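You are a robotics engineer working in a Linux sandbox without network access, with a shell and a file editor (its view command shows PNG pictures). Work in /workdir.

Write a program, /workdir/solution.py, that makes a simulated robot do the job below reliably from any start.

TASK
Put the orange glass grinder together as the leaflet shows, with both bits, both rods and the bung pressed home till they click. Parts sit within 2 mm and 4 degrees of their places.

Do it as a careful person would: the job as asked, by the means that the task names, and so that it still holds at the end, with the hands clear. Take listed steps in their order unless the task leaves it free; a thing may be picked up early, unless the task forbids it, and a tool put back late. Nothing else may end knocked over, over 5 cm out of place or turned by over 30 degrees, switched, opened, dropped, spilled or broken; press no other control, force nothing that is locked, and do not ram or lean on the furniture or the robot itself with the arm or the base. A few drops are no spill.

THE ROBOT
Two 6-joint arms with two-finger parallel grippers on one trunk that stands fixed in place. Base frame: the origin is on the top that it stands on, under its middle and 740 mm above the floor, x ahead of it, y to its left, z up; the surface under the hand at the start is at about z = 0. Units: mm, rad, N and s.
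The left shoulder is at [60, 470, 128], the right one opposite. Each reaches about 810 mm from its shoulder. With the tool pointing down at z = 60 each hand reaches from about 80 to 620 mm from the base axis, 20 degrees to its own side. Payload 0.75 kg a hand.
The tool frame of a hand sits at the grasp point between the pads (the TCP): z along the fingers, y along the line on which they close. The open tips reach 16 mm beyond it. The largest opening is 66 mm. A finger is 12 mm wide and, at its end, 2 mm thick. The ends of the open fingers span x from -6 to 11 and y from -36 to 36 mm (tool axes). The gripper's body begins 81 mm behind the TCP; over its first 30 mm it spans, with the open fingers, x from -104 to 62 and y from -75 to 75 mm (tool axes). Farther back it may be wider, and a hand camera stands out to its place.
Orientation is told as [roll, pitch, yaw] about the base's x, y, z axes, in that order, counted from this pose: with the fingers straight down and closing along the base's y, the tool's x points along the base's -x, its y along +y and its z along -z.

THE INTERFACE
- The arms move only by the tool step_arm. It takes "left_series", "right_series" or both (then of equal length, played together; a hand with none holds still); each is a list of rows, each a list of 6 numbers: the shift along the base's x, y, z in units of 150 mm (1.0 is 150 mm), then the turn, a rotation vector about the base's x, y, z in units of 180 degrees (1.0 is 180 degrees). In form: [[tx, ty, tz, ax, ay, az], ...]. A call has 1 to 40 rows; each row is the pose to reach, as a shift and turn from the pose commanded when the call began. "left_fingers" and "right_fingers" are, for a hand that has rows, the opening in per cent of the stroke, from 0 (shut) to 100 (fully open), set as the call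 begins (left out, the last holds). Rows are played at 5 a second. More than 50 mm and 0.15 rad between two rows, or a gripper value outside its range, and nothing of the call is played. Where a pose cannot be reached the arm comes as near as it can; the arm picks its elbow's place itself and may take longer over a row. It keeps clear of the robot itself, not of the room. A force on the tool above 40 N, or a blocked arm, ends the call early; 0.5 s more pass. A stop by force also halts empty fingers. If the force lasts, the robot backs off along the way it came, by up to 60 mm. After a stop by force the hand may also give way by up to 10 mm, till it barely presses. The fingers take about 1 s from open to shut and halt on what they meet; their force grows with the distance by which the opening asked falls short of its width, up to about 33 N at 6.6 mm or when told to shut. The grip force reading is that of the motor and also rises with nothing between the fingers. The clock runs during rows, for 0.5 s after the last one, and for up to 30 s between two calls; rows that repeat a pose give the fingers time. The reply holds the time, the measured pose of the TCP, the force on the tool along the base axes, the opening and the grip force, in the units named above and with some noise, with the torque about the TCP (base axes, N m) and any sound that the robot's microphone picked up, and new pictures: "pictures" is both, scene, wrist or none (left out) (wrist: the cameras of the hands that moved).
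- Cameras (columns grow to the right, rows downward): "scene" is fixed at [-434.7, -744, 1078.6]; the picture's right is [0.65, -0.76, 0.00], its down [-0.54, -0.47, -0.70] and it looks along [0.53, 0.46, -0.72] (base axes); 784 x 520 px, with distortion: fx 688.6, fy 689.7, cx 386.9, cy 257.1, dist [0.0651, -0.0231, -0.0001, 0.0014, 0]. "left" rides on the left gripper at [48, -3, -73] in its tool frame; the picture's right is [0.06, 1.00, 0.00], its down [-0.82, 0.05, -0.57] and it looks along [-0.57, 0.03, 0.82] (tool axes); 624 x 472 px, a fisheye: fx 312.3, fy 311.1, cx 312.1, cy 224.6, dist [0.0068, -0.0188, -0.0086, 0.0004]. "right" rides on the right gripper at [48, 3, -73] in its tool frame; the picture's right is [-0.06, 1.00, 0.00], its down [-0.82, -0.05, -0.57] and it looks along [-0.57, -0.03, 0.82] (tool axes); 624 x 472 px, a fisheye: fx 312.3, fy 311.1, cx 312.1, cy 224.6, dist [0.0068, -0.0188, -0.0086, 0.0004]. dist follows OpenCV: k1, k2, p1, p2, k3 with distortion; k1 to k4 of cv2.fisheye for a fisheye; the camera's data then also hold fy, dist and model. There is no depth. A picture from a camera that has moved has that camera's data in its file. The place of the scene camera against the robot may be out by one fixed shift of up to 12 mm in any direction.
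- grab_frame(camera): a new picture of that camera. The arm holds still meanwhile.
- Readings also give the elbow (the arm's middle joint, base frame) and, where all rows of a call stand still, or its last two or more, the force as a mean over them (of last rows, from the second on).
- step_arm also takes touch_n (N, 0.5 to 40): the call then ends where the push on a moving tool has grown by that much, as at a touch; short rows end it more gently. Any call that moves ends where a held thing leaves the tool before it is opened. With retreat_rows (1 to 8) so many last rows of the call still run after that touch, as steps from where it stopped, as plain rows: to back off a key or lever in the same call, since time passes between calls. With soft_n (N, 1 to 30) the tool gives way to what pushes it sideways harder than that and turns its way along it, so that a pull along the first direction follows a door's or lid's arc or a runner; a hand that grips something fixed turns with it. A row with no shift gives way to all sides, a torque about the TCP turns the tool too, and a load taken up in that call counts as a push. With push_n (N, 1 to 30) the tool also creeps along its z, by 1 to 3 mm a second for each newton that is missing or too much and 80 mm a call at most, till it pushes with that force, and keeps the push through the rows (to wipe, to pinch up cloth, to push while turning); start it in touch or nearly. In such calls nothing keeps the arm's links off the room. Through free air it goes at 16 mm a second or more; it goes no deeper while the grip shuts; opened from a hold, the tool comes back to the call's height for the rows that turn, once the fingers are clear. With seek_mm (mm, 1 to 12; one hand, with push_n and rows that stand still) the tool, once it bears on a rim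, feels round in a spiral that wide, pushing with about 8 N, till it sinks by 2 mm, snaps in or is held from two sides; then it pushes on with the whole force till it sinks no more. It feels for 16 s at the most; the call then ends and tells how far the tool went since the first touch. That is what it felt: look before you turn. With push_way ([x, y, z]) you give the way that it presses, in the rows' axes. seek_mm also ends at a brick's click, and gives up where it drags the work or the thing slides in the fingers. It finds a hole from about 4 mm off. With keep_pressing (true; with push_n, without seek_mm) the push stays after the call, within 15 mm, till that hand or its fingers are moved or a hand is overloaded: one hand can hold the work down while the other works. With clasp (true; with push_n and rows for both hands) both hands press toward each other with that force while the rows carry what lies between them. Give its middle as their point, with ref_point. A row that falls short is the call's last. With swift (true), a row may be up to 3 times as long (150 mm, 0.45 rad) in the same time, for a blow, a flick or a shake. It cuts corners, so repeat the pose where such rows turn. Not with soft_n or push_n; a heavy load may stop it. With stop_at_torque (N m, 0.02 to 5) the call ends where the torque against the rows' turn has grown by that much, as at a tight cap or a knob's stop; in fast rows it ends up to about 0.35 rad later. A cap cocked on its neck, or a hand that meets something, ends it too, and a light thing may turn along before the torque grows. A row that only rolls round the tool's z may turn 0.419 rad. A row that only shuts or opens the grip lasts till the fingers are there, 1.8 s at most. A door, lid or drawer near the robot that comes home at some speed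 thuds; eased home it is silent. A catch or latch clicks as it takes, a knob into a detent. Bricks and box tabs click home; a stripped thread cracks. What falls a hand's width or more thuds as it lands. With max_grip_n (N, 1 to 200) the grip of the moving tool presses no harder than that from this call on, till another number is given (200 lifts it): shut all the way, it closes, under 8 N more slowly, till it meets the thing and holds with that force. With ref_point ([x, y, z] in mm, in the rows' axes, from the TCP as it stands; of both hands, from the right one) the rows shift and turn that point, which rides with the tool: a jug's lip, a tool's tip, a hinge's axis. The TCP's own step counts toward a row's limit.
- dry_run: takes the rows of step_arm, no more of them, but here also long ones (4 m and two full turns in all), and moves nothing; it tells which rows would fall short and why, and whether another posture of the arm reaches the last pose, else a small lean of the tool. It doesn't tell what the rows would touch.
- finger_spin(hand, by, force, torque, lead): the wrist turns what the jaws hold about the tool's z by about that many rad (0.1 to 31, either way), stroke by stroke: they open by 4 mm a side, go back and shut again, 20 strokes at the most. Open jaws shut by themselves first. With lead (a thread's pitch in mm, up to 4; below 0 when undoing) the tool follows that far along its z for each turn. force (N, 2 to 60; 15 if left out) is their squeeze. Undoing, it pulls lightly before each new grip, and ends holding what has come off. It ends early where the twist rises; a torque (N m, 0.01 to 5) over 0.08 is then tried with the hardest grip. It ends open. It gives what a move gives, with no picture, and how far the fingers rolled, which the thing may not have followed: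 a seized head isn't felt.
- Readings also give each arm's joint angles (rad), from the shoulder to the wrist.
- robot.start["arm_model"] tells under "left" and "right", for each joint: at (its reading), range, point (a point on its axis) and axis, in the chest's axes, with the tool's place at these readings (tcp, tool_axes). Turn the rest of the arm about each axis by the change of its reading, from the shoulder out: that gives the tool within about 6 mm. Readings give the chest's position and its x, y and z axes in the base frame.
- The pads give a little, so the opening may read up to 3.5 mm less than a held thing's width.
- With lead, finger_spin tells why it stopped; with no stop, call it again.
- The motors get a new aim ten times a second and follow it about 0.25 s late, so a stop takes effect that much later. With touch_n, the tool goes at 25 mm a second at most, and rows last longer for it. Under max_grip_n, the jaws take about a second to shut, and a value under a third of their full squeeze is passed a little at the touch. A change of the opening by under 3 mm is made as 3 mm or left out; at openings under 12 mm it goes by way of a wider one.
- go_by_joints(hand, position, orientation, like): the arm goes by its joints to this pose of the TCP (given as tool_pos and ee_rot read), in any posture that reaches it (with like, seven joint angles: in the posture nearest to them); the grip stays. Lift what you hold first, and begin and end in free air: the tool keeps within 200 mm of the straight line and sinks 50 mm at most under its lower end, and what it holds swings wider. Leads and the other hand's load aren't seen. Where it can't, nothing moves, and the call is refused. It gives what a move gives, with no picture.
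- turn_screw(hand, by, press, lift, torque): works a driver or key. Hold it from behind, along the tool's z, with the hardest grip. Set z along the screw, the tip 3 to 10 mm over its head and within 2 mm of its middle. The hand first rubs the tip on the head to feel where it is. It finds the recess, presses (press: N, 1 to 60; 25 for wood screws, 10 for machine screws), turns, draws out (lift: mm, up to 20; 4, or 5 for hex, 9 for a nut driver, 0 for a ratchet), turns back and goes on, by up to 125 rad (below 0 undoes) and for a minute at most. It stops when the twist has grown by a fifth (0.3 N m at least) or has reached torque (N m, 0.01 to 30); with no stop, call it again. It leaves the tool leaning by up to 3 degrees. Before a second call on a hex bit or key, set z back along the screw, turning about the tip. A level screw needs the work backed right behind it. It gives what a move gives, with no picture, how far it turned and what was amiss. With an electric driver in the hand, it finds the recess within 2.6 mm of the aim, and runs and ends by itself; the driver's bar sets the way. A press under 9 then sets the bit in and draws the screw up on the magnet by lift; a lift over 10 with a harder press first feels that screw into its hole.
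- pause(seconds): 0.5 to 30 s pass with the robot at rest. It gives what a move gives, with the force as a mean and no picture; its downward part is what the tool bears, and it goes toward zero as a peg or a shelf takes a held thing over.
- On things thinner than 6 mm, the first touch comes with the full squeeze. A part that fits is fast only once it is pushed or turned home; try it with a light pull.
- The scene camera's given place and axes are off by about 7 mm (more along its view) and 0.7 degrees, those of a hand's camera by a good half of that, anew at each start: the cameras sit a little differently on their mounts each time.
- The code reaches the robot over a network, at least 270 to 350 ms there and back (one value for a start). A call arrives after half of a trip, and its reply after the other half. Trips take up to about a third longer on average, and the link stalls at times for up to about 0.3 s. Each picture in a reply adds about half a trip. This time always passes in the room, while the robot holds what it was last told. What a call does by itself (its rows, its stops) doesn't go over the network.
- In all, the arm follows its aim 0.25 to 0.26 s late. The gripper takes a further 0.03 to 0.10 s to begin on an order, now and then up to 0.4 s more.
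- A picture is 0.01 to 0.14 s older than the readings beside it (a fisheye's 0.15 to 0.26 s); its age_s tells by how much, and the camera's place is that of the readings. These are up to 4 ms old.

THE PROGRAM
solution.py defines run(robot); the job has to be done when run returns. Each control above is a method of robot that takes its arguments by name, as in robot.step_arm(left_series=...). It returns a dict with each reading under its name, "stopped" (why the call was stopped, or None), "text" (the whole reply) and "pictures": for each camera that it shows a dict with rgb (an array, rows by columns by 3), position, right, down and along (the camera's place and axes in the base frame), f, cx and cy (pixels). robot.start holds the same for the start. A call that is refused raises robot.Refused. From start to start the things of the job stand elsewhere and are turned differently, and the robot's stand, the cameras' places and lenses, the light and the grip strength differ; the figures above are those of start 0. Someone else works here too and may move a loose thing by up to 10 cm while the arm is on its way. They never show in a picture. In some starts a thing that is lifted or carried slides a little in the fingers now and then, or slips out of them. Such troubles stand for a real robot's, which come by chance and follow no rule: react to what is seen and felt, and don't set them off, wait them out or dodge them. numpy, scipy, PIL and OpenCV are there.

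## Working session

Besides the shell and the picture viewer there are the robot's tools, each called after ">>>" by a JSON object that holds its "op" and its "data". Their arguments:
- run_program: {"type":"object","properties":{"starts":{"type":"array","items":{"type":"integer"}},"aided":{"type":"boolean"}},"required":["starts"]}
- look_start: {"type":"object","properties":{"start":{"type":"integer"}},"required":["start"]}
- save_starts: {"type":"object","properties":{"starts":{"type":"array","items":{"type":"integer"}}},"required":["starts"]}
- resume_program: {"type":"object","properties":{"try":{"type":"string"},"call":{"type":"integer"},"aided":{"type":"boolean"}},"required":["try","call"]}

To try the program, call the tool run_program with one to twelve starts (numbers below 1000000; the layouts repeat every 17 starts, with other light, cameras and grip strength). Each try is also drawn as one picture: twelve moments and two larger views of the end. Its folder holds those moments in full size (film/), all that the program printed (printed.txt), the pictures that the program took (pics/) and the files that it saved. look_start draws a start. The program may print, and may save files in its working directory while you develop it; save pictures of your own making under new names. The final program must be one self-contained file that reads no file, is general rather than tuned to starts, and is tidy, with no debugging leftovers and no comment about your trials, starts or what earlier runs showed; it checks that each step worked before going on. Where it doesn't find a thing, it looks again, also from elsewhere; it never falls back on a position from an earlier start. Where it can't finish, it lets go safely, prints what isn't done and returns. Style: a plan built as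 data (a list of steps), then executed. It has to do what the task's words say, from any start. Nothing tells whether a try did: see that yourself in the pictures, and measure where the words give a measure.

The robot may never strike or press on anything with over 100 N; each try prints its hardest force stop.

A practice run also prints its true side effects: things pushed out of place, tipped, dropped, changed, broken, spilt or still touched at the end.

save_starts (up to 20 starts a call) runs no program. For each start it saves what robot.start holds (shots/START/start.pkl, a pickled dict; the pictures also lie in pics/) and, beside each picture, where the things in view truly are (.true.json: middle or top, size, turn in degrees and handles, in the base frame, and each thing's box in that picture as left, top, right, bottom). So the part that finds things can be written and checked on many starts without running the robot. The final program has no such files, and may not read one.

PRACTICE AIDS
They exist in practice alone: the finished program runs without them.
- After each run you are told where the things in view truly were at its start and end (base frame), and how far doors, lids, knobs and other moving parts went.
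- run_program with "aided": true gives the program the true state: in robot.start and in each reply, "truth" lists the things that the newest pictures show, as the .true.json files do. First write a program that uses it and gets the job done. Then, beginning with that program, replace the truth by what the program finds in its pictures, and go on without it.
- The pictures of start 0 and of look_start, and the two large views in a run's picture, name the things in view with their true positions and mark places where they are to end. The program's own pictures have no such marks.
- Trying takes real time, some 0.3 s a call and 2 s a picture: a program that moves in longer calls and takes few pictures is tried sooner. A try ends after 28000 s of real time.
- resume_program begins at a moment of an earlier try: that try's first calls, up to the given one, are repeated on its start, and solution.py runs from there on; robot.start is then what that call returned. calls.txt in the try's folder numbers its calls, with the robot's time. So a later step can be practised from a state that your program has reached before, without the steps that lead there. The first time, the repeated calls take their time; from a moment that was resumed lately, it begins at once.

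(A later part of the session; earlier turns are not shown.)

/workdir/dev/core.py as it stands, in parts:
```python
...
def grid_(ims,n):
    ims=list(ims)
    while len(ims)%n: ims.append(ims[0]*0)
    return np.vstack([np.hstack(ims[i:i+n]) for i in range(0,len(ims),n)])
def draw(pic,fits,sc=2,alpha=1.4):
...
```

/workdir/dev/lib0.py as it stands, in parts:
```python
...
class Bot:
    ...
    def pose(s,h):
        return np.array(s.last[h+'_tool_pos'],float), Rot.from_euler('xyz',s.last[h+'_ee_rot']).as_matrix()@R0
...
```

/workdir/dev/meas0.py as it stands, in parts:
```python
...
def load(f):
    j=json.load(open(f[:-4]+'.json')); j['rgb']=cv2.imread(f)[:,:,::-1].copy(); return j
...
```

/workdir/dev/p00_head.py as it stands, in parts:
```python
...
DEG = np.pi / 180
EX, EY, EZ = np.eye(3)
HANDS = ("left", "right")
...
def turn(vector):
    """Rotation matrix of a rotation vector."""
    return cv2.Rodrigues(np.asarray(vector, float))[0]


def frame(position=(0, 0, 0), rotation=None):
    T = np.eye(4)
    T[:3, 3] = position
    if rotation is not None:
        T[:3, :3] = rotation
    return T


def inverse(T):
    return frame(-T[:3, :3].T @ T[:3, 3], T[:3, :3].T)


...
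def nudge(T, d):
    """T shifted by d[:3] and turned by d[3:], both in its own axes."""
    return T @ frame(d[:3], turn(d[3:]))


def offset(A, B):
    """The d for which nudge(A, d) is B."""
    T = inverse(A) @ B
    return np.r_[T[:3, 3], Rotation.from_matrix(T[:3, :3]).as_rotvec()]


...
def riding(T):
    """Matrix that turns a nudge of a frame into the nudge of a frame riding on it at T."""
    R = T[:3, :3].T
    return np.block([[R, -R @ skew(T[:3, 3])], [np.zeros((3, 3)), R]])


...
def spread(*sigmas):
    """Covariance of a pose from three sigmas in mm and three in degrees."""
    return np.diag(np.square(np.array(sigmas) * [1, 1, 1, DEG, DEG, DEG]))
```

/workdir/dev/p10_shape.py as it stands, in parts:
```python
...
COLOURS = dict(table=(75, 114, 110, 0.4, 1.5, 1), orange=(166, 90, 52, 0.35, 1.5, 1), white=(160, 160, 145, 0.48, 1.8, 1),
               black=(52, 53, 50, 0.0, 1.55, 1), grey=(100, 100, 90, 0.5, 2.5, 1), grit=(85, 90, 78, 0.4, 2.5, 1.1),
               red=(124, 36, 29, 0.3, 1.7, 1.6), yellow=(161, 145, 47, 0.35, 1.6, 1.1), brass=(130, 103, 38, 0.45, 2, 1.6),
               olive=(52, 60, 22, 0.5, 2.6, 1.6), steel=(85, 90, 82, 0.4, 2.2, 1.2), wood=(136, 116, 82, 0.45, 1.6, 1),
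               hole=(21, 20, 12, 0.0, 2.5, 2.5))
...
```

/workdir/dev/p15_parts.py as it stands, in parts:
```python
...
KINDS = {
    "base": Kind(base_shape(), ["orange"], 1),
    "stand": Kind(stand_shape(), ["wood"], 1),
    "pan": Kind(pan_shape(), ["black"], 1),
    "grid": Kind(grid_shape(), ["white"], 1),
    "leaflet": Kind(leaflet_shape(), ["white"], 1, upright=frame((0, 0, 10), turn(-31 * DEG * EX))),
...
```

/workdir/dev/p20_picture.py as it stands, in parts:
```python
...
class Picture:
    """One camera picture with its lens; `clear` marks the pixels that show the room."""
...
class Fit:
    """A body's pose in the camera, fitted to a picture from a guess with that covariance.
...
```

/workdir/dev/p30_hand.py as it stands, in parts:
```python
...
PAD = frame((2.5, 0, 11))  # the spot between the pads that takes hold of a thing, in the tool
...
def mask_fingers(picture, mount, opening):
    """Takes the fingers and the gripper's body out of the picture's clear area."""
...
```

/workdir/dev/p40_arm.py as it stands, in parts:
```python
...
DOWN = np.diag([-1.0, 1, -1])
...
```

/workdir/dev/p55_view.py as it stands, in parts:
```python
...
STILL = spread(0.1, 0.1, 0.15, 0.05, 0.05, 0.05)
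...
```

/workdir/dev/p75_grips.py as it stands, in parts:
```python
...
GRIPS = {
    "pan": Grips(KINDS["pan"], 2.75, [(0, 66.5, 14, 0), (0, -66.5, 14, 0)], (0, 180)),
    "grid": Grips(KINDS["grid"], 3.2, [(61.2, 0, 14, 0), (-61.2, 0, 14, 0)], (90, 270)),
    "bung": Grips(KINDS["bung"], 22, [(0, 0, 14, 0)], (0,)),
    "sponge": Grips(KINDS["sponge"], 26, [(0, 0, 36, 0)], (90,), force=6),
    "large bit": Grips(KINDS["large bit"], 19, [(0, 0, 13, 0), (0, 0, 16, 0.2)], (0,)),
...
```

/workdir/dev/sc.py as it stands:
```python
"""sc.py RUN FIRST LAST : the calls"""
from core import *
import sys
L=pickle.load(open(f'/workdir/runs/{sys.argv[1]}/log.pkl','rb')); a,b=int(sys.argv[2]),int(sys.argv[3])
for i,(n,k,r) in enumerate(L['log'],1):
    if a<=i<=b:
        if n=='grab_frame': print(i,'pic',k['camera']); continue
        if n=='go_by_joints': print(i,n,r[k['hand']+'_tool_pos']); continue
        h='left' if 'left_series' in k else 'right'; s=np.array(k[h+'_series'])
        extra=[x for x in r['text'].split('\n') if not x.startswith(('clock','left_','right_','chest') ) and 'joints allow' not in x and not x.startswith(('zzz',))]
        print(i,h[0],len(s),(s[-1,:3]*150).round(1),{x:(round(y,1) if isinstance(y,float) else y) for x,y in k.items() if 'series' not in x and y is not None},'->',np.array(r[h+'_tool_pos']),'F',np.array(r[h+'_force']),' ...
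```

View /workdir/runs/016_start0/film.png

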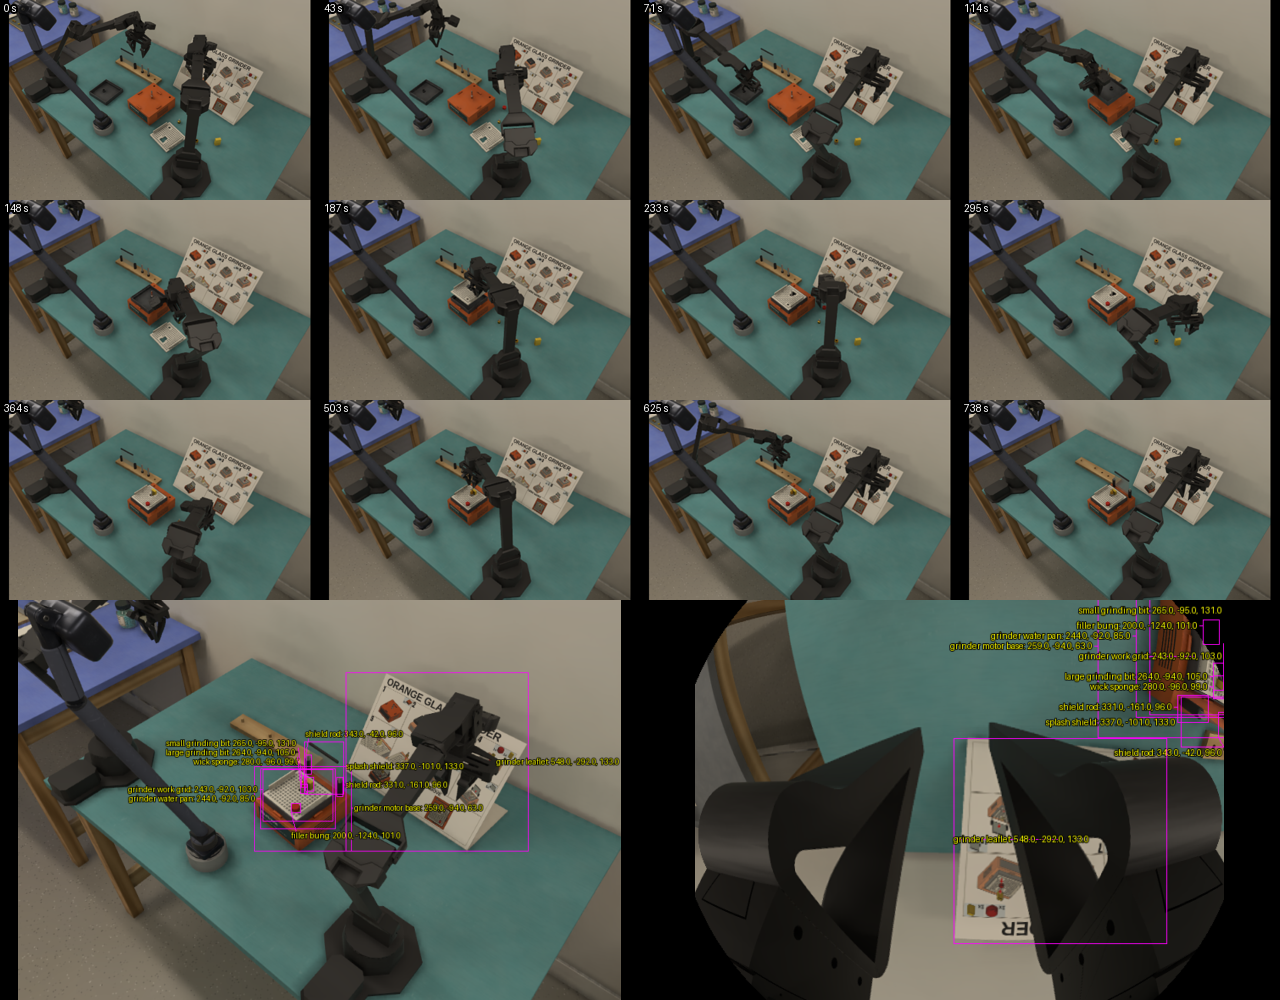

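```bash
cd /workdir/dev && export OMP_NUM_THREADS=1 && head -40 ../runs/016_start0/printed.txt; head -20 ../runs/016_start2/printed.txt;  head -8 ../runs/016_start4/printed.txt; python3 sc.py 016_start2 282 310; python3 sv.py 016_start2 282 310 1.2 c
```

```text
[16] pan left 0.24 tilt 15 at [  0. -66.  14.] False
[49]    halt 28 ['base'] [ 0.13 -2.09  0.33]
[50]    press 5 {'soft_n': 2} [0.82 0.67 0.64] [ 2.6 -6.4 13.6] 0 
[53]    after ['grid', 'base', 'pan'] [ 0.85 -0.13  0.71]
[58] grid right 0.33 tilt 0 at [61.  0. 14.] False
[81]    halt 13 ['pan'] [ 0.56 -1.98  0.42]
[82]    press 5 {'soft_n': 2} [0.5  0.22 0.47] [-0.4  0.   6.4] 0 
[85]    after ['pan', 'grid'] [ 0.88 -0.48  0.57]
[88] bung right 0.1 tilt 0 at [ 0.  0. 14.] False
[122]    halt 15 ['grid'] [4.41 1.07 8.36]
[125]    halt 15 ['grid'] [0.27 1.71 0.38]
[126]    press 5 {'soft_n': 2} [1.08 5.44 1.75] [1.3 2.  7.1] 0 
[127]    press 10 {'seek_mm': 3} [1.82 0.49 2.44] [-1.4 -1.3  0.7] 1 stopped in row 3 (right hand): it sank and bears a
[128]    press 5 {'soft_n': 2} [1.74 0.53 2.5 ] [-0.4 -3.3  7.3] 1 
[129]    press 1 {} [1.88 0.53 2.62] [ 0.2 -2.   4. ] 1 
[132]    after ['stand', 'grid', 'bung'] [0.65 0.24 2.42]
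[135] sponge right 0.07 tilt 0 at [ 0.  0. 36.] False
[164]    halt 28 ['grid'] [ 0.27 -2.59  0.21]
[165]    press 5 {'soft_n': 2} [ 0.34 -2.57  0.81] [1.3 1.1 8.6] 0 
[168]    after ['grid', 'sponge'] [ 0.06 -0.43  0.44]
[172] large bit right 0.04 tilt 0 at [ 0.  0. 13.] False
[195]    halt 40 [] [0.38 0.21 0.17]
[196]    press 5 {'soft_n': 2} [ 0.09 10.    0.61] [1.9 1.5 8.1] 0 
[197]    press 14 {'soft_n': 2} [0.37 0.87 1.04] [ 0.8 -1.5 18.6] 1 
[198]    press 1 {} [0.34 0.81 0.77] [-2.1 -4.8  3.3] 1 
[201]    after ['grid', 'base'] [ 0.35 -1.5   0.72]
[205] small bit right 0.07 tilt 0 at [0. 0. 8.] False
[229]    halt 18 [] [ 0.36 -2.82  0.22]
[230]    press 5 {'soft_n': 2} [0.25 8.59 0.64] [-0.7 -1.5  6.4] 0 
[231]    press 10 {'seek_mm': 3} [0.37 2.67 1.28] [-0.9  0.9  0.5] 1 stopped in row 3 (right hand): it sank and bears a
[232]    press 5 {'soft_n': 2} [0.44 2.61 1.85] [ 2.1  2.4 15.3] 1 
[233]    press 1 {} [0.38 2.7  1.67] [-0.5 -1.3  4. ] 1 
[236]    after ['grid', 'base'] [0.78 2.3  1.75]
[239] first rod right 0.41 tilt 30 at [ 0.  0. 33.] False
[268]    halt 21 ['base'] [ 0.25 -1.57  0.26]
[269]    press 5 {'soft_n': 2} [ 2.6  13.21  1.35] [-1.2 -3.6  8.1] 0 
[270]    press 10 {'seek_mm': 3} [1.84 1.51 2.17] [-0.3 -0.3  1.3] 0 stopped in row 3 (right hand): it sank and bears a
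[271]    press 5 {'soft_n': 2} [2.85 1.24 2.58] [-2.8 -1.  10.7] 0 
[272]    press 14 {'soft_n': 2} [ 3.42 -0.29  3.28] [-4.4 -4.6 18.1] 1 
[273]    press 1 {} [ 2.07 -0.3   2.71] [ 0.  -0.1  1.7] 1 
[14] pan left 0.1 tilt 8 at [ 0. 66. 14.] False
[38]    halt 28 ['base'] [ 0.02 -3.89  0.39]
[39]    press 5 {'soft_n': 2} [0.45 0.19 0.11] [ 1.4 -0.8 13. ] 0 
[42]    after ['grid', 'base', 'pan'] [0.18 0.   0.53]
[47] grid right 0.11 tilt 0 at [61.  0. 14.] False
[75]    halt 13 ['pan'] [ 1.13 -0.71  0.55]
[82]    halt 13 ['pan'] [ 0.48 -1.73  0.56]
[83]    press 5 {'soft_n': 2} [1.57 0.7  1.13] [-1.3 -1.3  7.1] 0 
[86]    after ['pan', 'grid'] [ 0.76 -0.62  0.67]
[90] bung left 0.55 tilt 15 at [ 0.  0. 14.] False
[118]    halt 15 ['grid'] [ 0.64 -3.2   0.48]
[119]    press 5 {'soft_n': 2} [0.95 3.05 0.58] [-0.2  0.4  6. ] 0 
[120]    press 14 {'soft_n': 2} [ 1.33 -0.51  1.14] [-0.4  1.8 17.2] 1 
[121]    press 1 {} [ 0.59 -0.21  0.68] [-1.7  5.9  7.4] 1 
[124]    after ['grid', 'bung'] [0.35 0.66 0.66]
[128] sponge right 0.08 tilt 8 at [ 0.  0. 36.] False
[153]    halt 28 ['grid'] [ 0.15 -1.14  0.4 ]
[154]    press 5 {'soft_n': 2} [ 1.12 -2.36  0.38] [1.  0.5 8.4] 0 
[157]    after ['grid', 'sponge'] [ 0.37 -0.11  0.33]
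[161] large bit right 0.08 tilt 0 at [ 0.  0. 13.] False
[16] pan left 0.35 tilt 8 at [  0. -66.  14.] False
[27] pan: stopped in row 12 (left hand): the held thing left the tool; the commanded pose is now the measured one
[30] pan left 0.35 tilt 8 at [  0. -66.  14.] False
[48]    not seen in the hand
[51]    not seen in the hand
[55]    not seen in the hand
[55]    halt 28 ['base'] [ 0.53 -0.9   0.31]
[56]    press 5 {'soft_n': 2} [0.26 7.35 1.78] [ 2.9 -7.9  9.6] 0 
282 l 2 [ 0.4 -0.6  0. ] {} -> [357.4 199.6  48.5] F [ 2.6 -3.2 -4.5] w 25.0 0.0 
283 l 2 [ 0.5 -0.8  0. ] {} -> [357.6 199.3  48.8] F [ 3.1 -3.5 -2.8] w 25.0 0.0 
284 l 2 [ 0.3 -0.6  0. ] {} -> [357.6 199.2  49. ] F [ 4.1 -3.8 -2.2] w 25.0 0.1 
285 l 2 [ 0.3 -0.5  0. ] {} -> [357.8 199.1  49.3] F [ 1.4 -3.4 -2.6] w 25.0 0.1 
286 l 8 [0. 0. 0.] {'max_grip_n': 200, 'left_fingers': 0.0} -> [358.5 198.4  49.8] F [ 4.3 -5.3  0. ] w 8.8 26.8 
287 l 11 [-1.7  2.2 54.7] {} -> [357.  199.8  99.2] F [ 1.4 -1.1 -6.3] w 8.8 27.2 
288 pic left
289 l 24 [ -74.8 -171.2   40.5] {} -> [285.9  28.3 152.9] F [-9.  11.5 -3.7] w 8.8 26.5 
290 pic left
291 pic left
292 l 5 [ -0.6   1.1 -18.7] {} -> [285.3  28.  138.5] F [ 1.3 -0.5  2.9] w 8.8 26.7 
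293 l 2 [0.3 1.2 0. ] {} -> [284.2  29.5 135.2] F [-0.4  0.8  1.3] w 8.8 26.7 
294 l 2 [ 1.2 -0.2 -0. ] {} -> [284.4  29.3 135. ] F [-4.6  5.6 -0.5] w 8.8 26.9 
295 l 2 [ 1.1 -0.1 -0. ] {} -> [285.6  28.1 134.4] F [ 1.4 -2.   3.2] w 8.8 27.0 
296 l 2 [0.1 0.8 0. ] {} -> [285.7  28.1 134.1] F [-0.4  0.5  1.4] w 8.8 26.7 
297 l 2 [0.  0.8 0. ] {} -> [286.   28.4 133.9] F [-1.9  1.6  0.7] w 8.8 27.2 
298 l 2 [-0.2  0.6  0. ] {} -> [285.6  29.9 133.8] F [-4.5  5.  -1.5] w 8.8 26.8 
299 pic left
300 l 4 [ -2.   -2.6 -13.4] {} -> [286.   28.7 124.6] F [ 0.8 -0.9  3.6] w 8.8 27.0 
301 l 2 [-0.3  0.1  0. ] {} -> [285.3  28.9 122.7] F [ 2.2 -1.8  3.5] w 8.8 26.6 
302 pic left
303 l 17 [0. 0. 0.] {'push_n': 5, 'push_way': [0, 0, -1], 'soft_n': 2} -> [287.3  29.5 109.9] F [-2.5  6.2  3.8] w 8.8 27.3 
304 l 12 [0. 0. 0.] {'push_n': 14, 'push_way': [0, 0, -1], 'soft_n': 2} -> [292.3  32.8 103.7] F [-0.9 13.7 10.9] w 8.8 27.4 
305 l 12 [0. 0. 0.] {'push_n': 20, 'push_way': [0, 0, -1], 'soft_n': 2} -> [299.6  37.2  92.3] F [11.8  3.3 25.4] w 8.6 26.3 
306 l 12 [0. 0. 0.] {'push_n': 27, 'push_way': [0, 0, -1], 'soft_n': 2} -> [299.9  37.   91.5] F [10.4  6.2 32.2] w 8.6 26.8 
307 l 8 [0. 0. 0.] {'push_n': 1, 'push_way': [0, 0, -1]} -> [299.5  37.4  91.7] F [3.1 6.  6.4] w 8.5 26.9 
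308 l 6 [0. 0. 0.] {'left_fingers': 37.9} -> [299.8  37.3  91.9] F [-3.1  2.5 -1.2] w 25.4 0.0 
309 l 8 [-1.   1.6 56.5] {} -> [287.2  36.  121. ] F [ 0.9 -1.  -6.1] w 25.4 0.1 
310 pic left
288 l second rod 0.73 0.48 s13 x17 |
290 l base 0.61 0.78 s65 x2 | second rod 0.61 0.52 s10 x2 |
291 l base 0.63 0.77 s64 x1 | second rod 0.59 0.53 s9 x2 |
299 l base 0.64 0.79 s62 x2 | second rod 0.54 0.54 s8 x0 |
302 l base 0.68 0.71 s64 x0 | second rod 0.61 0.47 s10 x0 |
310 l base 0.64 0.79 s87 x1 | second rod!! 0.00 0.11 s0 x-1 |
```

```bash
cd /workdir/dev && export OMP_NUM_THREADS=1 && python3 sv.py 016_start2 276 310 1.6 c >/dev/null
```

```text
(no output)
```

View /workdir/tmp/a.png

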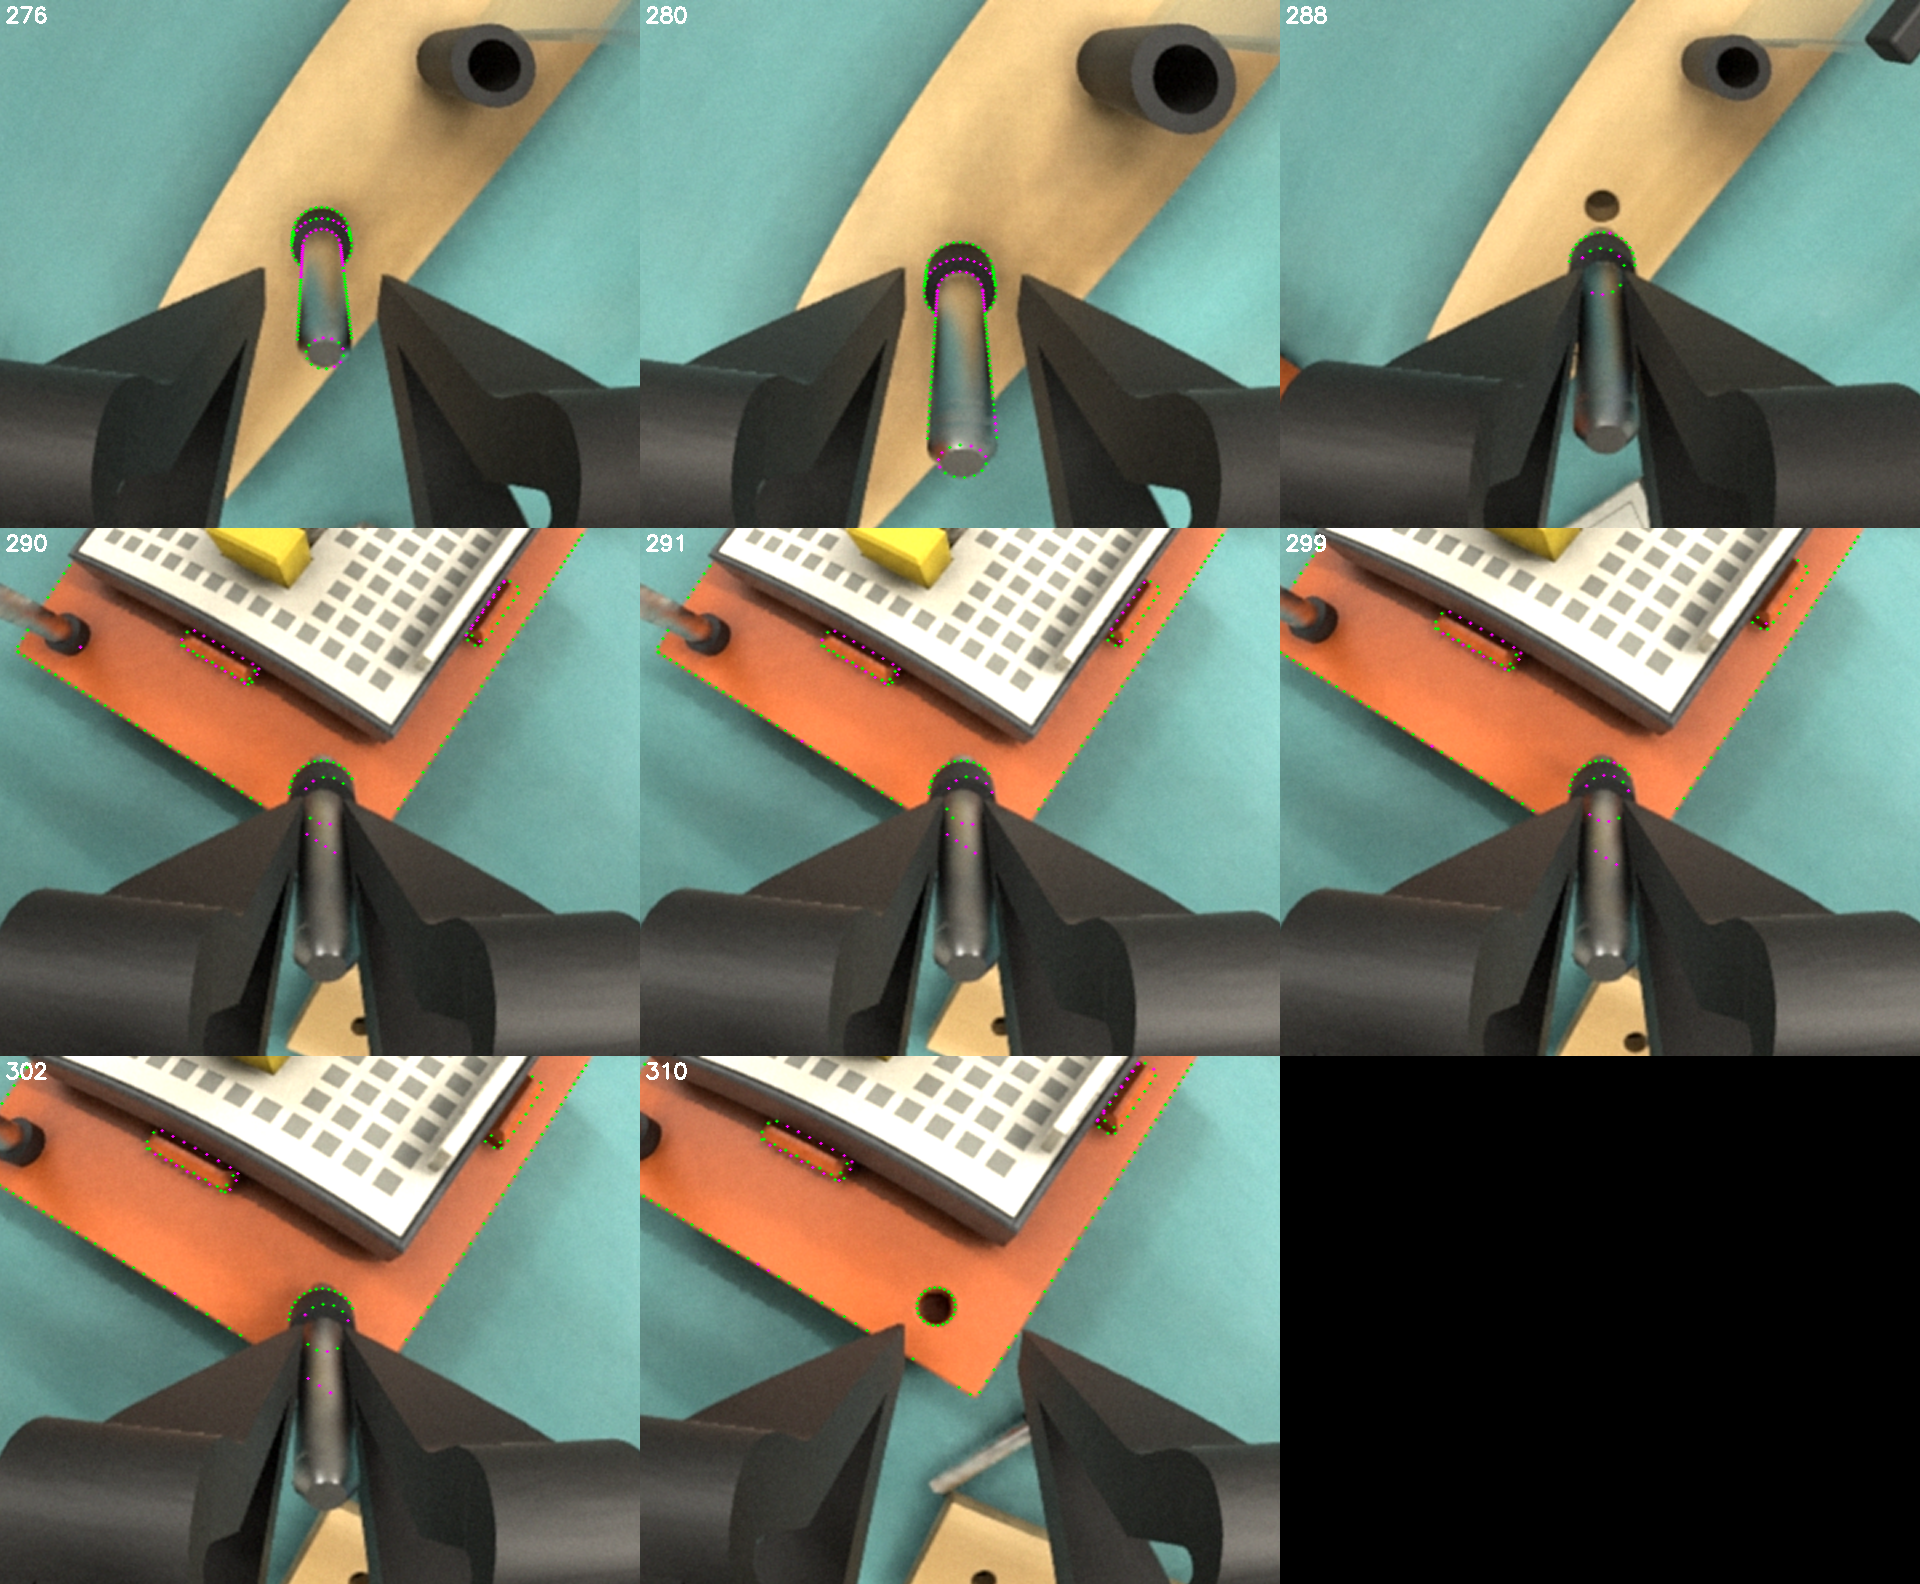

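```bash
cd /workdir/dev && export OMP_NUM_THREADS=1 && cat > hv.py <<'E'
"""hv.py RUN FIRST LAST : the held thing's pose at the pad, look by look"""
from core import *
import sys
L=pickle.load(open(f'/workdir/runs/{sys.argv[1]}/log.pkl','rb')); a,b=int(sys.argv[2]),int(sys.argv[3])
for v in L['views']:
    if a<=v['call']<=b:
        for n in v['notes']:
            if len(sys.argv)>4 and n['name']==sys.argv[4] or n['name']==v['held']:
                T=inverse(PAD)@inverse(n['where'][v['hand']])@n['where'][n['name']]
                print(v['call'],n['name'],n['ok'],'%.2f s%.0f x%.0f'%(n['score'],n['support'],n['surprise']),'pad in thing',inverse(T)[:3,3],'axis',np.degrees(np.arcsin(T[:2,2])),'sd',np.sqrt(np.diag(n['doubt']))*[1,1,1,57,57,57])
E
python3 hv.py 016_start2 276 303 'second rod'; python3 hv.py 016_start2 245 260 'first rod';  python3 hv.py 016_start0 245 313 ; python3 sc.py 016_start4 17 56;  python3 sv.py 016_start4 22 55 0.78
```

```text
276 second rod True 0.64 s46 x3 pad in thing [ 0.68  0.33 55.18] axis [0.38 0.09] sd [0.37 0.28 0.47 0.17 0.19 0.53]
280 second rod True 0.70 s67 x2 pad in thing [-0.33  0.41 29.94] axis [ 0.21 -0.  ] sd [0.34 0.24 0.39 0.15 0.17 0.54]
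288 second rod True 0.73 s13 x17 pad in thing [ 6.56  4.51 38.39] axis [23.05 -1.94] sd [0.42 0.33 1.73 0.37 0.38 1.55]
290 second rod True 0.61 s10 x2 pad in thing [ 6.77  4.54 38.85] axis [23.02 -1.61] sd [0.35 0.28 1.48 0.32 0.27 1.55]
291 second rod True 0.59 s9 x2 pad in thing [ 6.82  4.51 39.19] axis [23.01 -1.38] sd [0.34 0.27 1.34 0.31 0.26 1.55]
299 second rod True 0.54 s8 x0 pad in thing [ 6.81  4.52 39.3 ] axis [23.06 -1.4 ] sd [0.34 0.27 1.25 0.28 0.28 1.56]
302 second rod True 0.61 s10 x0 pad in thing [ 6.8   4.5  39.35] axis [23.04 -1.37] sd [0.33 0.26 1.14 0.26 0.25 1.56]
245 first rod True 0.83 s51 x1 pad in thing [ 0.51  0.31 32.09] axis [-22.58   0.02] sd [0.41 0.2  0.38 0.16 0.25 0.54]
248 first rod True 0.73 s58 x1 pad in thing [ 0.73  0.02 31.62] axis [-22.81   0.04] sd [0.37 0.15 0.38 0.17 0.36 0.41]
250 first rod True 0.73 s58 x0 pad in thing [ 0.82  0.02 31.59] axis [-22.72   0.03] sd [0.36 0.14 0.37 0.15 0.3  0.42]
252 first rod True 0.73 s58 x0 pad in thing [ 0.87  0.02 31.57] axis [-22.67   0.02] sd [0.35 0.14 0.36 0.15 0.28 0.43]
255 first rod True 0.70 s56 x0 pad in thing [ 0.92  0.02 31.53] axis [-22.63   0.01] sd [0.35 0.14 0.36 0.15 0.28 0.44]
258 first rod True 0.66 s52 x0 pad in thing [ 0.95  0.02 31.51] axis [-22.57   0.01] sd [0.35 0.15 0.36 0.15 0.27 0.45]
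257 first rod True 0.69 s61 x10 pad in thing [ 0.22 -0.18 36.13] axis [-29.75  -0.04] sd [0.27 0.28 0.36 0.3  0.28 0.41]
259 first rod True 0.75 s68 x5 pad in thing [ 0.1  -0.02 35.67] axis [-30.16  -0.07] sd [0.23 0.23 0.32 0.23 0.22 0.42]
260 first rod True 0.74 s67 x0 pad in thing [ 0.07  0.02 35.57] axis [-30.2   -0.06] sd [0.23 0.23 0.32 0.21 0.2  0.43]
262 first rod True 0.73 s65 x0 pad in thing [ 0.06  0.04 35.54] axis [-30.27  -0.05] sd [0.23 0.23 0.31 0.21 0.2  0.44]
268 first rod True 0.71 s63 x0 pad in thing [ 0.06  0.04 35.53] axis [-30.25  -0.04] sd [0.23 0.23 0.31 0.21 0.2  0.45]
299 second rod True 0.70 s49 x3 pad in thing [-0.13  0.53 30.46] axis [-14.76  -0.21] sd [0.15 0.36 0.37 0.29 0.16 0.41]
301 second rod True 0.72 s51 x1 pad in thing [-0.17  0.64 30.43] axis [-14.78  -0.17] sd [0.15 0.35 0.36 0.24 0.14 0.42]
304 second rod True 0.70 s50 x0 pad in thing [-0.19  0.67 30.41] axis [-14.74  -0.15] sd [0.15 0.34 0.35 0.23 0.14 0.43]
307 second rod True 0.68 s49 x0 pad in thing [-0.2   0.67 30.42] axis [-14.74  -0.12] sd [0.15 0.34 0.35 0.23 0.14 0.44]
312 second rod True 0.65 s46 x0 pad in thing [-0.21  0.69 30.4 ] axis [-14.65  -0.1 ] sd [0.15 0.34 0.35 0.23 0.14 0.45]
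17 l 9 [ 69.5   5.2 -57.3] {'left_fingers': 42.0} -> [203.1 277.6 101.9] F [-4.6  5.2 -0.7] w 28.1 0.1 
18 l 8 [ -0.2  -0.2 -35.2] {} -> [206.7 274.5  70. ] F [ 1.2 -0.9  5.2] w 28.1 0.1 
19 pic left
20 l 2 [0. 0. 0.] {'left_fingers': 26.9} -> [206.6 274.4  68.3] F [-3.   1.4  2.1] w 17.9 0.1 
21 l 6 [ -2.1  -1.4 -23.6] {} -> [204.9 273.8  45.3] F [0.3 0.2 4.3] w 17.9 0.0 
22 pic left
23 l 6 [ -0.1  -0.3 -21.6] {} -> [204.6 272.7  24. ] F [-0.3 -0.7  5.5] w 17.9 0.1 
24 l 2 [0.1 0.7 0. ] {} -> [204.5 273.   23.8] F [0.5 1.3 2.5] w 17.9 0.1 
25 pic left
26 l 8 [0. 0. 0.] {'max_grip_n': 200, 'left_fingers': 0.0} -> [204.3 273.2  23.5] F [0.4 0.2 6.4] w 2.3 32.8 
27 l 16 [ 1.1 -0.5 88.3] {} -> [203.3 275.4  87.9] F [-1.8  1.7 -0.1] w 0.0 26.5 stopped in row 12 (left hand): the held thing left the tool; the commanded pose is now the measured one
28 go_by_joints [203.4, 275.4, 87.9]
29 l 9 [-68.7  -6.1  75.1] {'left_fingers': 100.0} -> [135.2 269.5 160.1] F [ 1.  -0.5 -6. ] w 65.9 0.0 
30 pic left
31 l 9 [ 76.9   9.4 -62.3] {'left_fingers': 42.0} -> [209.8 279.9 103.7] F [-5.1  4.1  0.6] w 28.1 0.0 
32 l 8 [ -2.6   0.4 -36.5] {} -> [210.2 277.2  70.1] F [ 0.2 -1.6  4.9] w 28.1 0.1 
33 l 2 [-0.9  1.3  0.2] {} -> [209.5 278.4  69.2] F [-1.8  1.2  0.2] w 28.1 0.0 
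34 pic left
35 l 2 [0. 0. 0.] {'left_fingers': 26.9} -> [209.3 278.6  69. ] F [0.  1.  0.8] w 17.9 0.1 
36 l 6 [ -0.3  -0.4 -23.8] {} -> [209.2 277.7  46.5] F [ 1.4 -0.8  5.2] w 17.9 0.1 
37 l 2 [-0.4  1.1  0.1] {} -> [209.  278.1  46.2] F [ 0.3 -2.   3.6] w 17.9 0.1 
38 l 2 [-0.2  0.8  0.1] {} -> [208.3 279.   45.5] F [ 1.6 -3.   2.9] w 17.9 0.0 
39 pic left
40 l 6 [ -0.1  -1.6 -22.6] {} -> [208.3 278.4  23.3] F [ 0.9 -1.9  4.5] w 17.9 0.0 
41 pic left
42 l 8 [0. 0. 0.] {'max_grip_n': 200, 'left_fingers': 0.0} -> [207.8 278.7  22.5] F [ 2.7 -3.7  9.6] w 2.3 32.8 
43 l 16 [ 0.9  0.4 88. ] {} -> [207.3 281.5 100.8] F [ 0.3  0.2 -7.9] w 2.3 32.7 
44 pic left
45 l 35 [ 141.7 -304.6   71.2] {} -> [351.9 -24.9 175.2] F [ 2.1 -4.2  3.6] w 2.3 33.4 
46 pic left
47 l 13 [-120.8  -27.3   -1.5] {} -> [230.7 -52.1 175.8] F [ 0.7 -2.9  3.1] w 2.3 33.1 
48 pic left
49 l 6 [ -1.2  -1.6 -21.7] {} -> [230.2 -52.9 151.7] F [ 1.2 -3.4  2.6] w 2.3 32.8 
50 l 3 [ 2.   3.4 30.5] {} -> [230.7 -52.4 157.1] F [ 1.1 -3.5 -5.6] w 2.3 33.5 
51 pic left
52 l 8 [ -0.3  -2.5 -33.8] {} -> [232.6 -53.5 129.9] F [  5.5 -16.3   0.3] w 2.3 32.8 
53 l 3 [ -0.6  -0.3 -29.2] {} -> [231.6 -53.6 121.2] F [ 0.8 -1.6  2.3] w 2.3 33.0 
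54 l 3 [-1.8  0.7 27.6] {} -> [230.7 -53.5 123.7] F [  3.6 -10.   -2.2] w 2.3 32.8 
55 pic left
56 l 19 [0. 0. 0.] {'push_n': 5, 'push_way': [0, 0, -1], 'soft_n': 2} -> [230.3 -53.1 103.5] F [ 2.9 -7.9  9.6] w 2.3 33.2 
22 l pan 0.61 0.94 s191 x2 |
25 l pan 0.63 0.92 s157 x8 |
30 l base 0.68 0.78 s90 x1 | grid 0.65 0.90 s51 x2 | pan 0.59 0.94 s311 x3 |
34 l pan 0.61 0.95 s236 x0 |
39 l pan 0.65 0.94 s200 x1 |
41 l pan 0.63 0.93 s156 x2 |
44 l pan 0.69 0.94 s172 x2 |
46 l base 0.66 0.95 s81 x1 | pan 0.30 0.88 s71 x5 |
48 l grid 0.81 0.93 s231 x2 | base 0.85 0.71 s23 x1 | pan!! 0.26 0.87 s59 x-1 |
51 l grid 0.81 0.92 s214 x2 | base 0.82 0.72 s22 x3 | pan!! 0.27 0.85 s60 x-1 |
55 l grid 0.78 0.97 s176 x0 | base 0.60 0.74 s24 x2 | pan!! 0.27 0.82 s58 x-1 |
```

View /workdir/tmp/a.png

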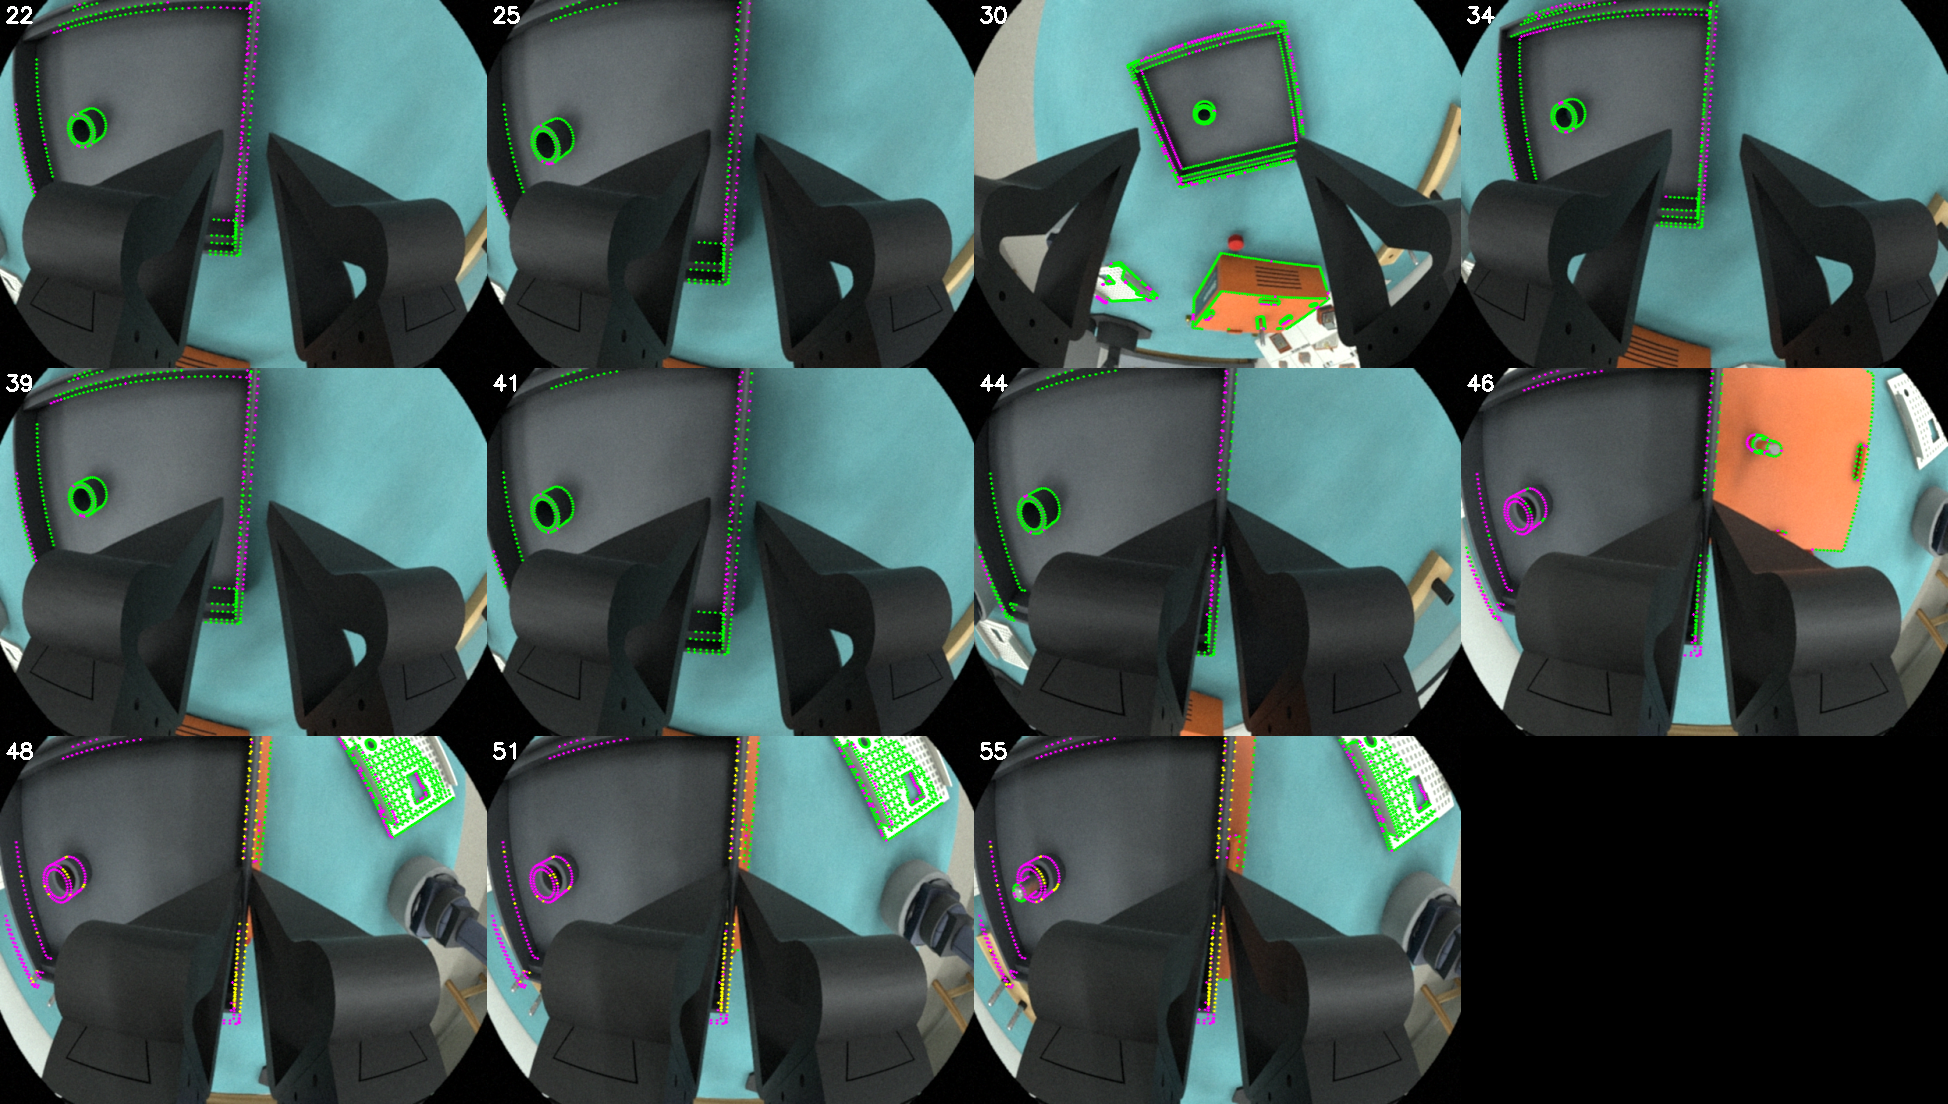

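```bash
cd /workdir/dev && export OMP_NUM_THREADS=1 && cat >> core.py <<'E'
def logged_views(run,pick):
    """yields (view record, picture, where) for logged looks for which pick(record) holds"""
    L=pickle.load(open(f'/workdir/runs/{run}/log.pkl','rb')); table={h:[] for h in HANDS}; opening={h:66 for h in HANDS}; views={v['call']:v for v in L['views']}
    for i,(n,k,r) in enumerate(L['log'],1):
        for h in HANDS: opening[h]=r.get(h+'_grip_width',opening[h])
        if i in views:
            v=views[i]; h=v['hand']
            if len(table[h])<4 or (v['notes'] and pick(v)):
                d=r['pictures'][h]; d={**d,'rgb':cv2.imdecode(d['rgb'],1)}
                if len(table[h])<4:
                    rgb=d['rgb'].astype(float).reshape(-1,3)[::7]; table[h].append(rgb[(rgb[:,1]>1.2*rgb[:,0]+3)&(rgb[:,2]>1.15*rgb[:,0])])
                if v['notes'] and pick(v):
                    p=Picture(d,COLOURS['table'][:3]/np.median(np.vstack(table[h]),0)); W=v['notes'][-1]['where']
                    mask_fingers(p,inverse(W[h])@W[h+' camera'],GRIPS[v['held']].width if v['held'] else opening[h])
                    yield v,p,W
E
cat > t_held.py <<'E'
from core import *
import time
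def value(f): return f.support-0.3*f.outline.weight.sum()
cases={'016_start4':[46,153,177],'016_start0':[122,125],'016_start2':[288,290]}
ims=[]
for run,calls in cases.items():
    prev={}
    for v,p,W in logged_views(run,lambda v:v['held']):
        n,h=v['held'],v['hand']; cam=inverse(W[h+' camera'])
        if v['call'] in calls:
            inhand=prev.get(n,inverse(W[h])@W[n])
            if n=='second rod': inhand=PAD@inverse(frame((0,0,30),turn(EZ*0.)@DOWN))
            others=[(KINDS[m].shape,cam@W[m]) for m in W if m in KINDS and m!=n]
            A=riding(inverse(PAD)@inhand); res=[]; t=time.time()
            for x,z,a in itertools.product((0,-5,5),(0,-5,5),(0,-6,6,-12,12)):
                T=cam@W[h]@nudge(PAD,[x,0,z,0,a*DEG,0])@inverse(PAD)@inhand
                f=Fit(p,KINDS[n].shape,T,A@spread(2.5,.4,2.5,1,3,1)@A.T+STILL,others,W[h+' camera'][2,:3])
                d=offset(PAD,inverse(W[h])@W[h+' camera']@f.pose@inverse(inhand)@PAD)*[1,1,1,57,57,57]
                res.append((value(f),f.score,f.support,(x,z,a),d,f))
            print(run,v['call'],n,'%.1fs'%(time.time()-t),'first: %.1f %.2f'%res[0][:2],res[0][4])
            res.sort(key=lambda r:-r[0])
            for r in res[:3]+res[8:9]+res[20:21]: print('    %.1f %.2f s%.0f'%r[:3],r[3],r[4])
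            ims.append(draw(p,[res[0][5]],1)[:400,:])
        prev[n]=inverse(W[h])@W[n]
cv2.imwrite('/workdir/tmp/a.png',grid_(ims,3))
E
python3 t_held.py
```

```text
016_start4 46 pan 4.2s first: 95.3 0.70 [-0.74  0.2   6.37 -0.25  0.55 -0.02]
    96.2 0.70 s168 (0, -5, 0) [-0.73  0.2   6.36 -0.26  0.55 -0.02]
    96.2 0.70 s168 (5, 0, 0) [-0.73  0.2   6.37 -0.25  0.54 -0.03]
    96.2 0.70 s168 (5, 0, -6) [-0.73  0.2   6.37 -0.25  0.54 -0.03]
    95.3 0.70 s167 (5, 0, 12) [-0.73  0.2   6.36 -0.25  0.56 -0.03]
    69.0 0.56 s147 (0, 5, -12) [-0.13  0.57  1.68 -3.15 -1.56 -0.35]
016_start4 153 grid 5.5s first: 185.6 0.85 [-0.22  0.07  2.87 -0.21  0.1   0.07]
    186.1 0.85 s287 (0, 5, -6) [-0.22  0.07  2.88 -0.21  0.1   0.07]
    186.1 0.85 s287 (5, 0, 6) [-0.22  0.07  2.87 -0.21  0.1   0.07]
    186.1 0.85 s287 (-5, 0, -12) [-0.22  0.07  2.87 -0.21  0.09  0.07]
    185.9 0.85 s287 (5, -5, -6) [-0.21  0.07  2.86 -0.22  0.09  0.06]
    185.8 0.85 s287 (5, 5, 6) [-0.22  0.07  2.88 -0.21  0.1   0.07]
016_start4 177 grid 5.5s first: 178.3 0.83 [-0.21  0.01 -0.48 -0.14  2.28  0.36]
    178.3 0.83 s279 (0, 0, 0) [-0.21  0.01 -0.48 -0.14  2.28  0.36]
    178.3 0.83 s279 (-5, -5, 0) [-0.21  0.01 -0.49 -0.14  2.28  0.36]
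    178.3 0.83 s279 (-5, 0, 0) [-0.21  0.01 -0.48 -0.14  2.28  0.36]
    178.3 0.83 s279 (-5, 0, -6) [-0.21  0.01 -0.48 -0.14  2.27  0.36]
    178.3 0.83 s279 (0, -5, 0) [-0.21  0.01 -0.49 -0.14  2.28  0.36]
016_start0 122 bung 1.7s first: 18.8 0.64 [ 2.16 -0.08 -1.18 -0.23  6.9  -0.05]
    20.3 0.78 s33 (0, 5, -6) [ 4.39  0.19 -4.8   0.96 -7.67  0.19]
    20.3 0.78 s33 (5, -5, -6) [ 4.45  0.19 -4.94  0.98 -7.81  0.2 ]
    20.3 0.78 s33 (5, 0, -6) [ 4.43  0.19 -4.88  0.99 -7.76  0.2 ]
    19.9 0.64 s38 (0, 0, 6) [ 1.71 -0.09 -0.74 -0.41 12.58 -0.05]
    19.0 0.64 s36 (-5, 0, 0) [ 2.15 -0.08 -1.17 -0.2   6.96 -0.06]
016_start0 125 bung 1.8s first: 20.6 0.64 [-0.25 -0.03  0.62 -0.27  4.84 -0.02]
    20.8 0.78 s34 (0, 0, -12) [  2.04   0.27  -4.11   1.71 -15.02   0.25]
    20.7 0.65 s39 (-5, 5, 0) [-0.28 -0.03  0.68 -0.19  4.85 -0.02]
    20.7 0.65 s39 (5, 0, 6) [-0.24 -0.03  0.61 -0.25  5.05  0.01]
    20.5 0.64 s38 (0, 5, 6) [-0.27 -0.03  0.66 -0.24  5.08  0.01]
    19.9 0.65 s37 (0, 0, -6) [ 0.02  0.01  0.08  0.17 -0.45 -0.01]
016_start2 288 second rod 1.4s first: 13.4 0.58 [ 1.05 -0.02  3.48  0.1  -0.37  0.  ]
    13.6 0.69 s24 (5, 5, -6) [  4.23  -0.16   8.44  -0.58 -18.15  -0.  ]
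    13.4 0.58 s28 (5, 5, 0) [ 0.93 -0.02  3.73  0.09 -0.22 -0.  ]
    13.4 0.58 s28 (0, 0, 6) [ 0.93 -0.02  3.72  0.09 -0.21 -0.01]
    13.4 0.68 s24 (5, 5, -12) [  4.46  -0.18   7.77  -0.66 -18.17  -0.07]
    8.0 0.42 s28 (0, 5, 12) [-3.43 -0.05  5.94 -0.14 16.89  0.01]
016_start2 290 second rod 1.6s first: 15.6 0.65 [ 0.96 -0.    3.9   0.16 -0.08 -0.  ]
    15.7 0.66 s29 (0, 5, 0) [ 0.69  0.01  4.42  0.13  0.24 -0.  ]
    15.7 0.66 s29 (5, 5, 0) [ 0.83  0.    4.15  0.15  0.07 -0.  ]
    15.6 0.65 s29 (0, 5, 6) [ 0.49  0.02  4.81  0.11  0.52 -0.01]
    15.4 0.66 s28 (5, 0, 12) [ 0.68  0.02  4.45  0.12  0.3  -0.01]
    9.6 0.59 s20 (5, 5, -12) [  4.22  -0.21   8.82  -0.73 -17.67  -0.07]
```

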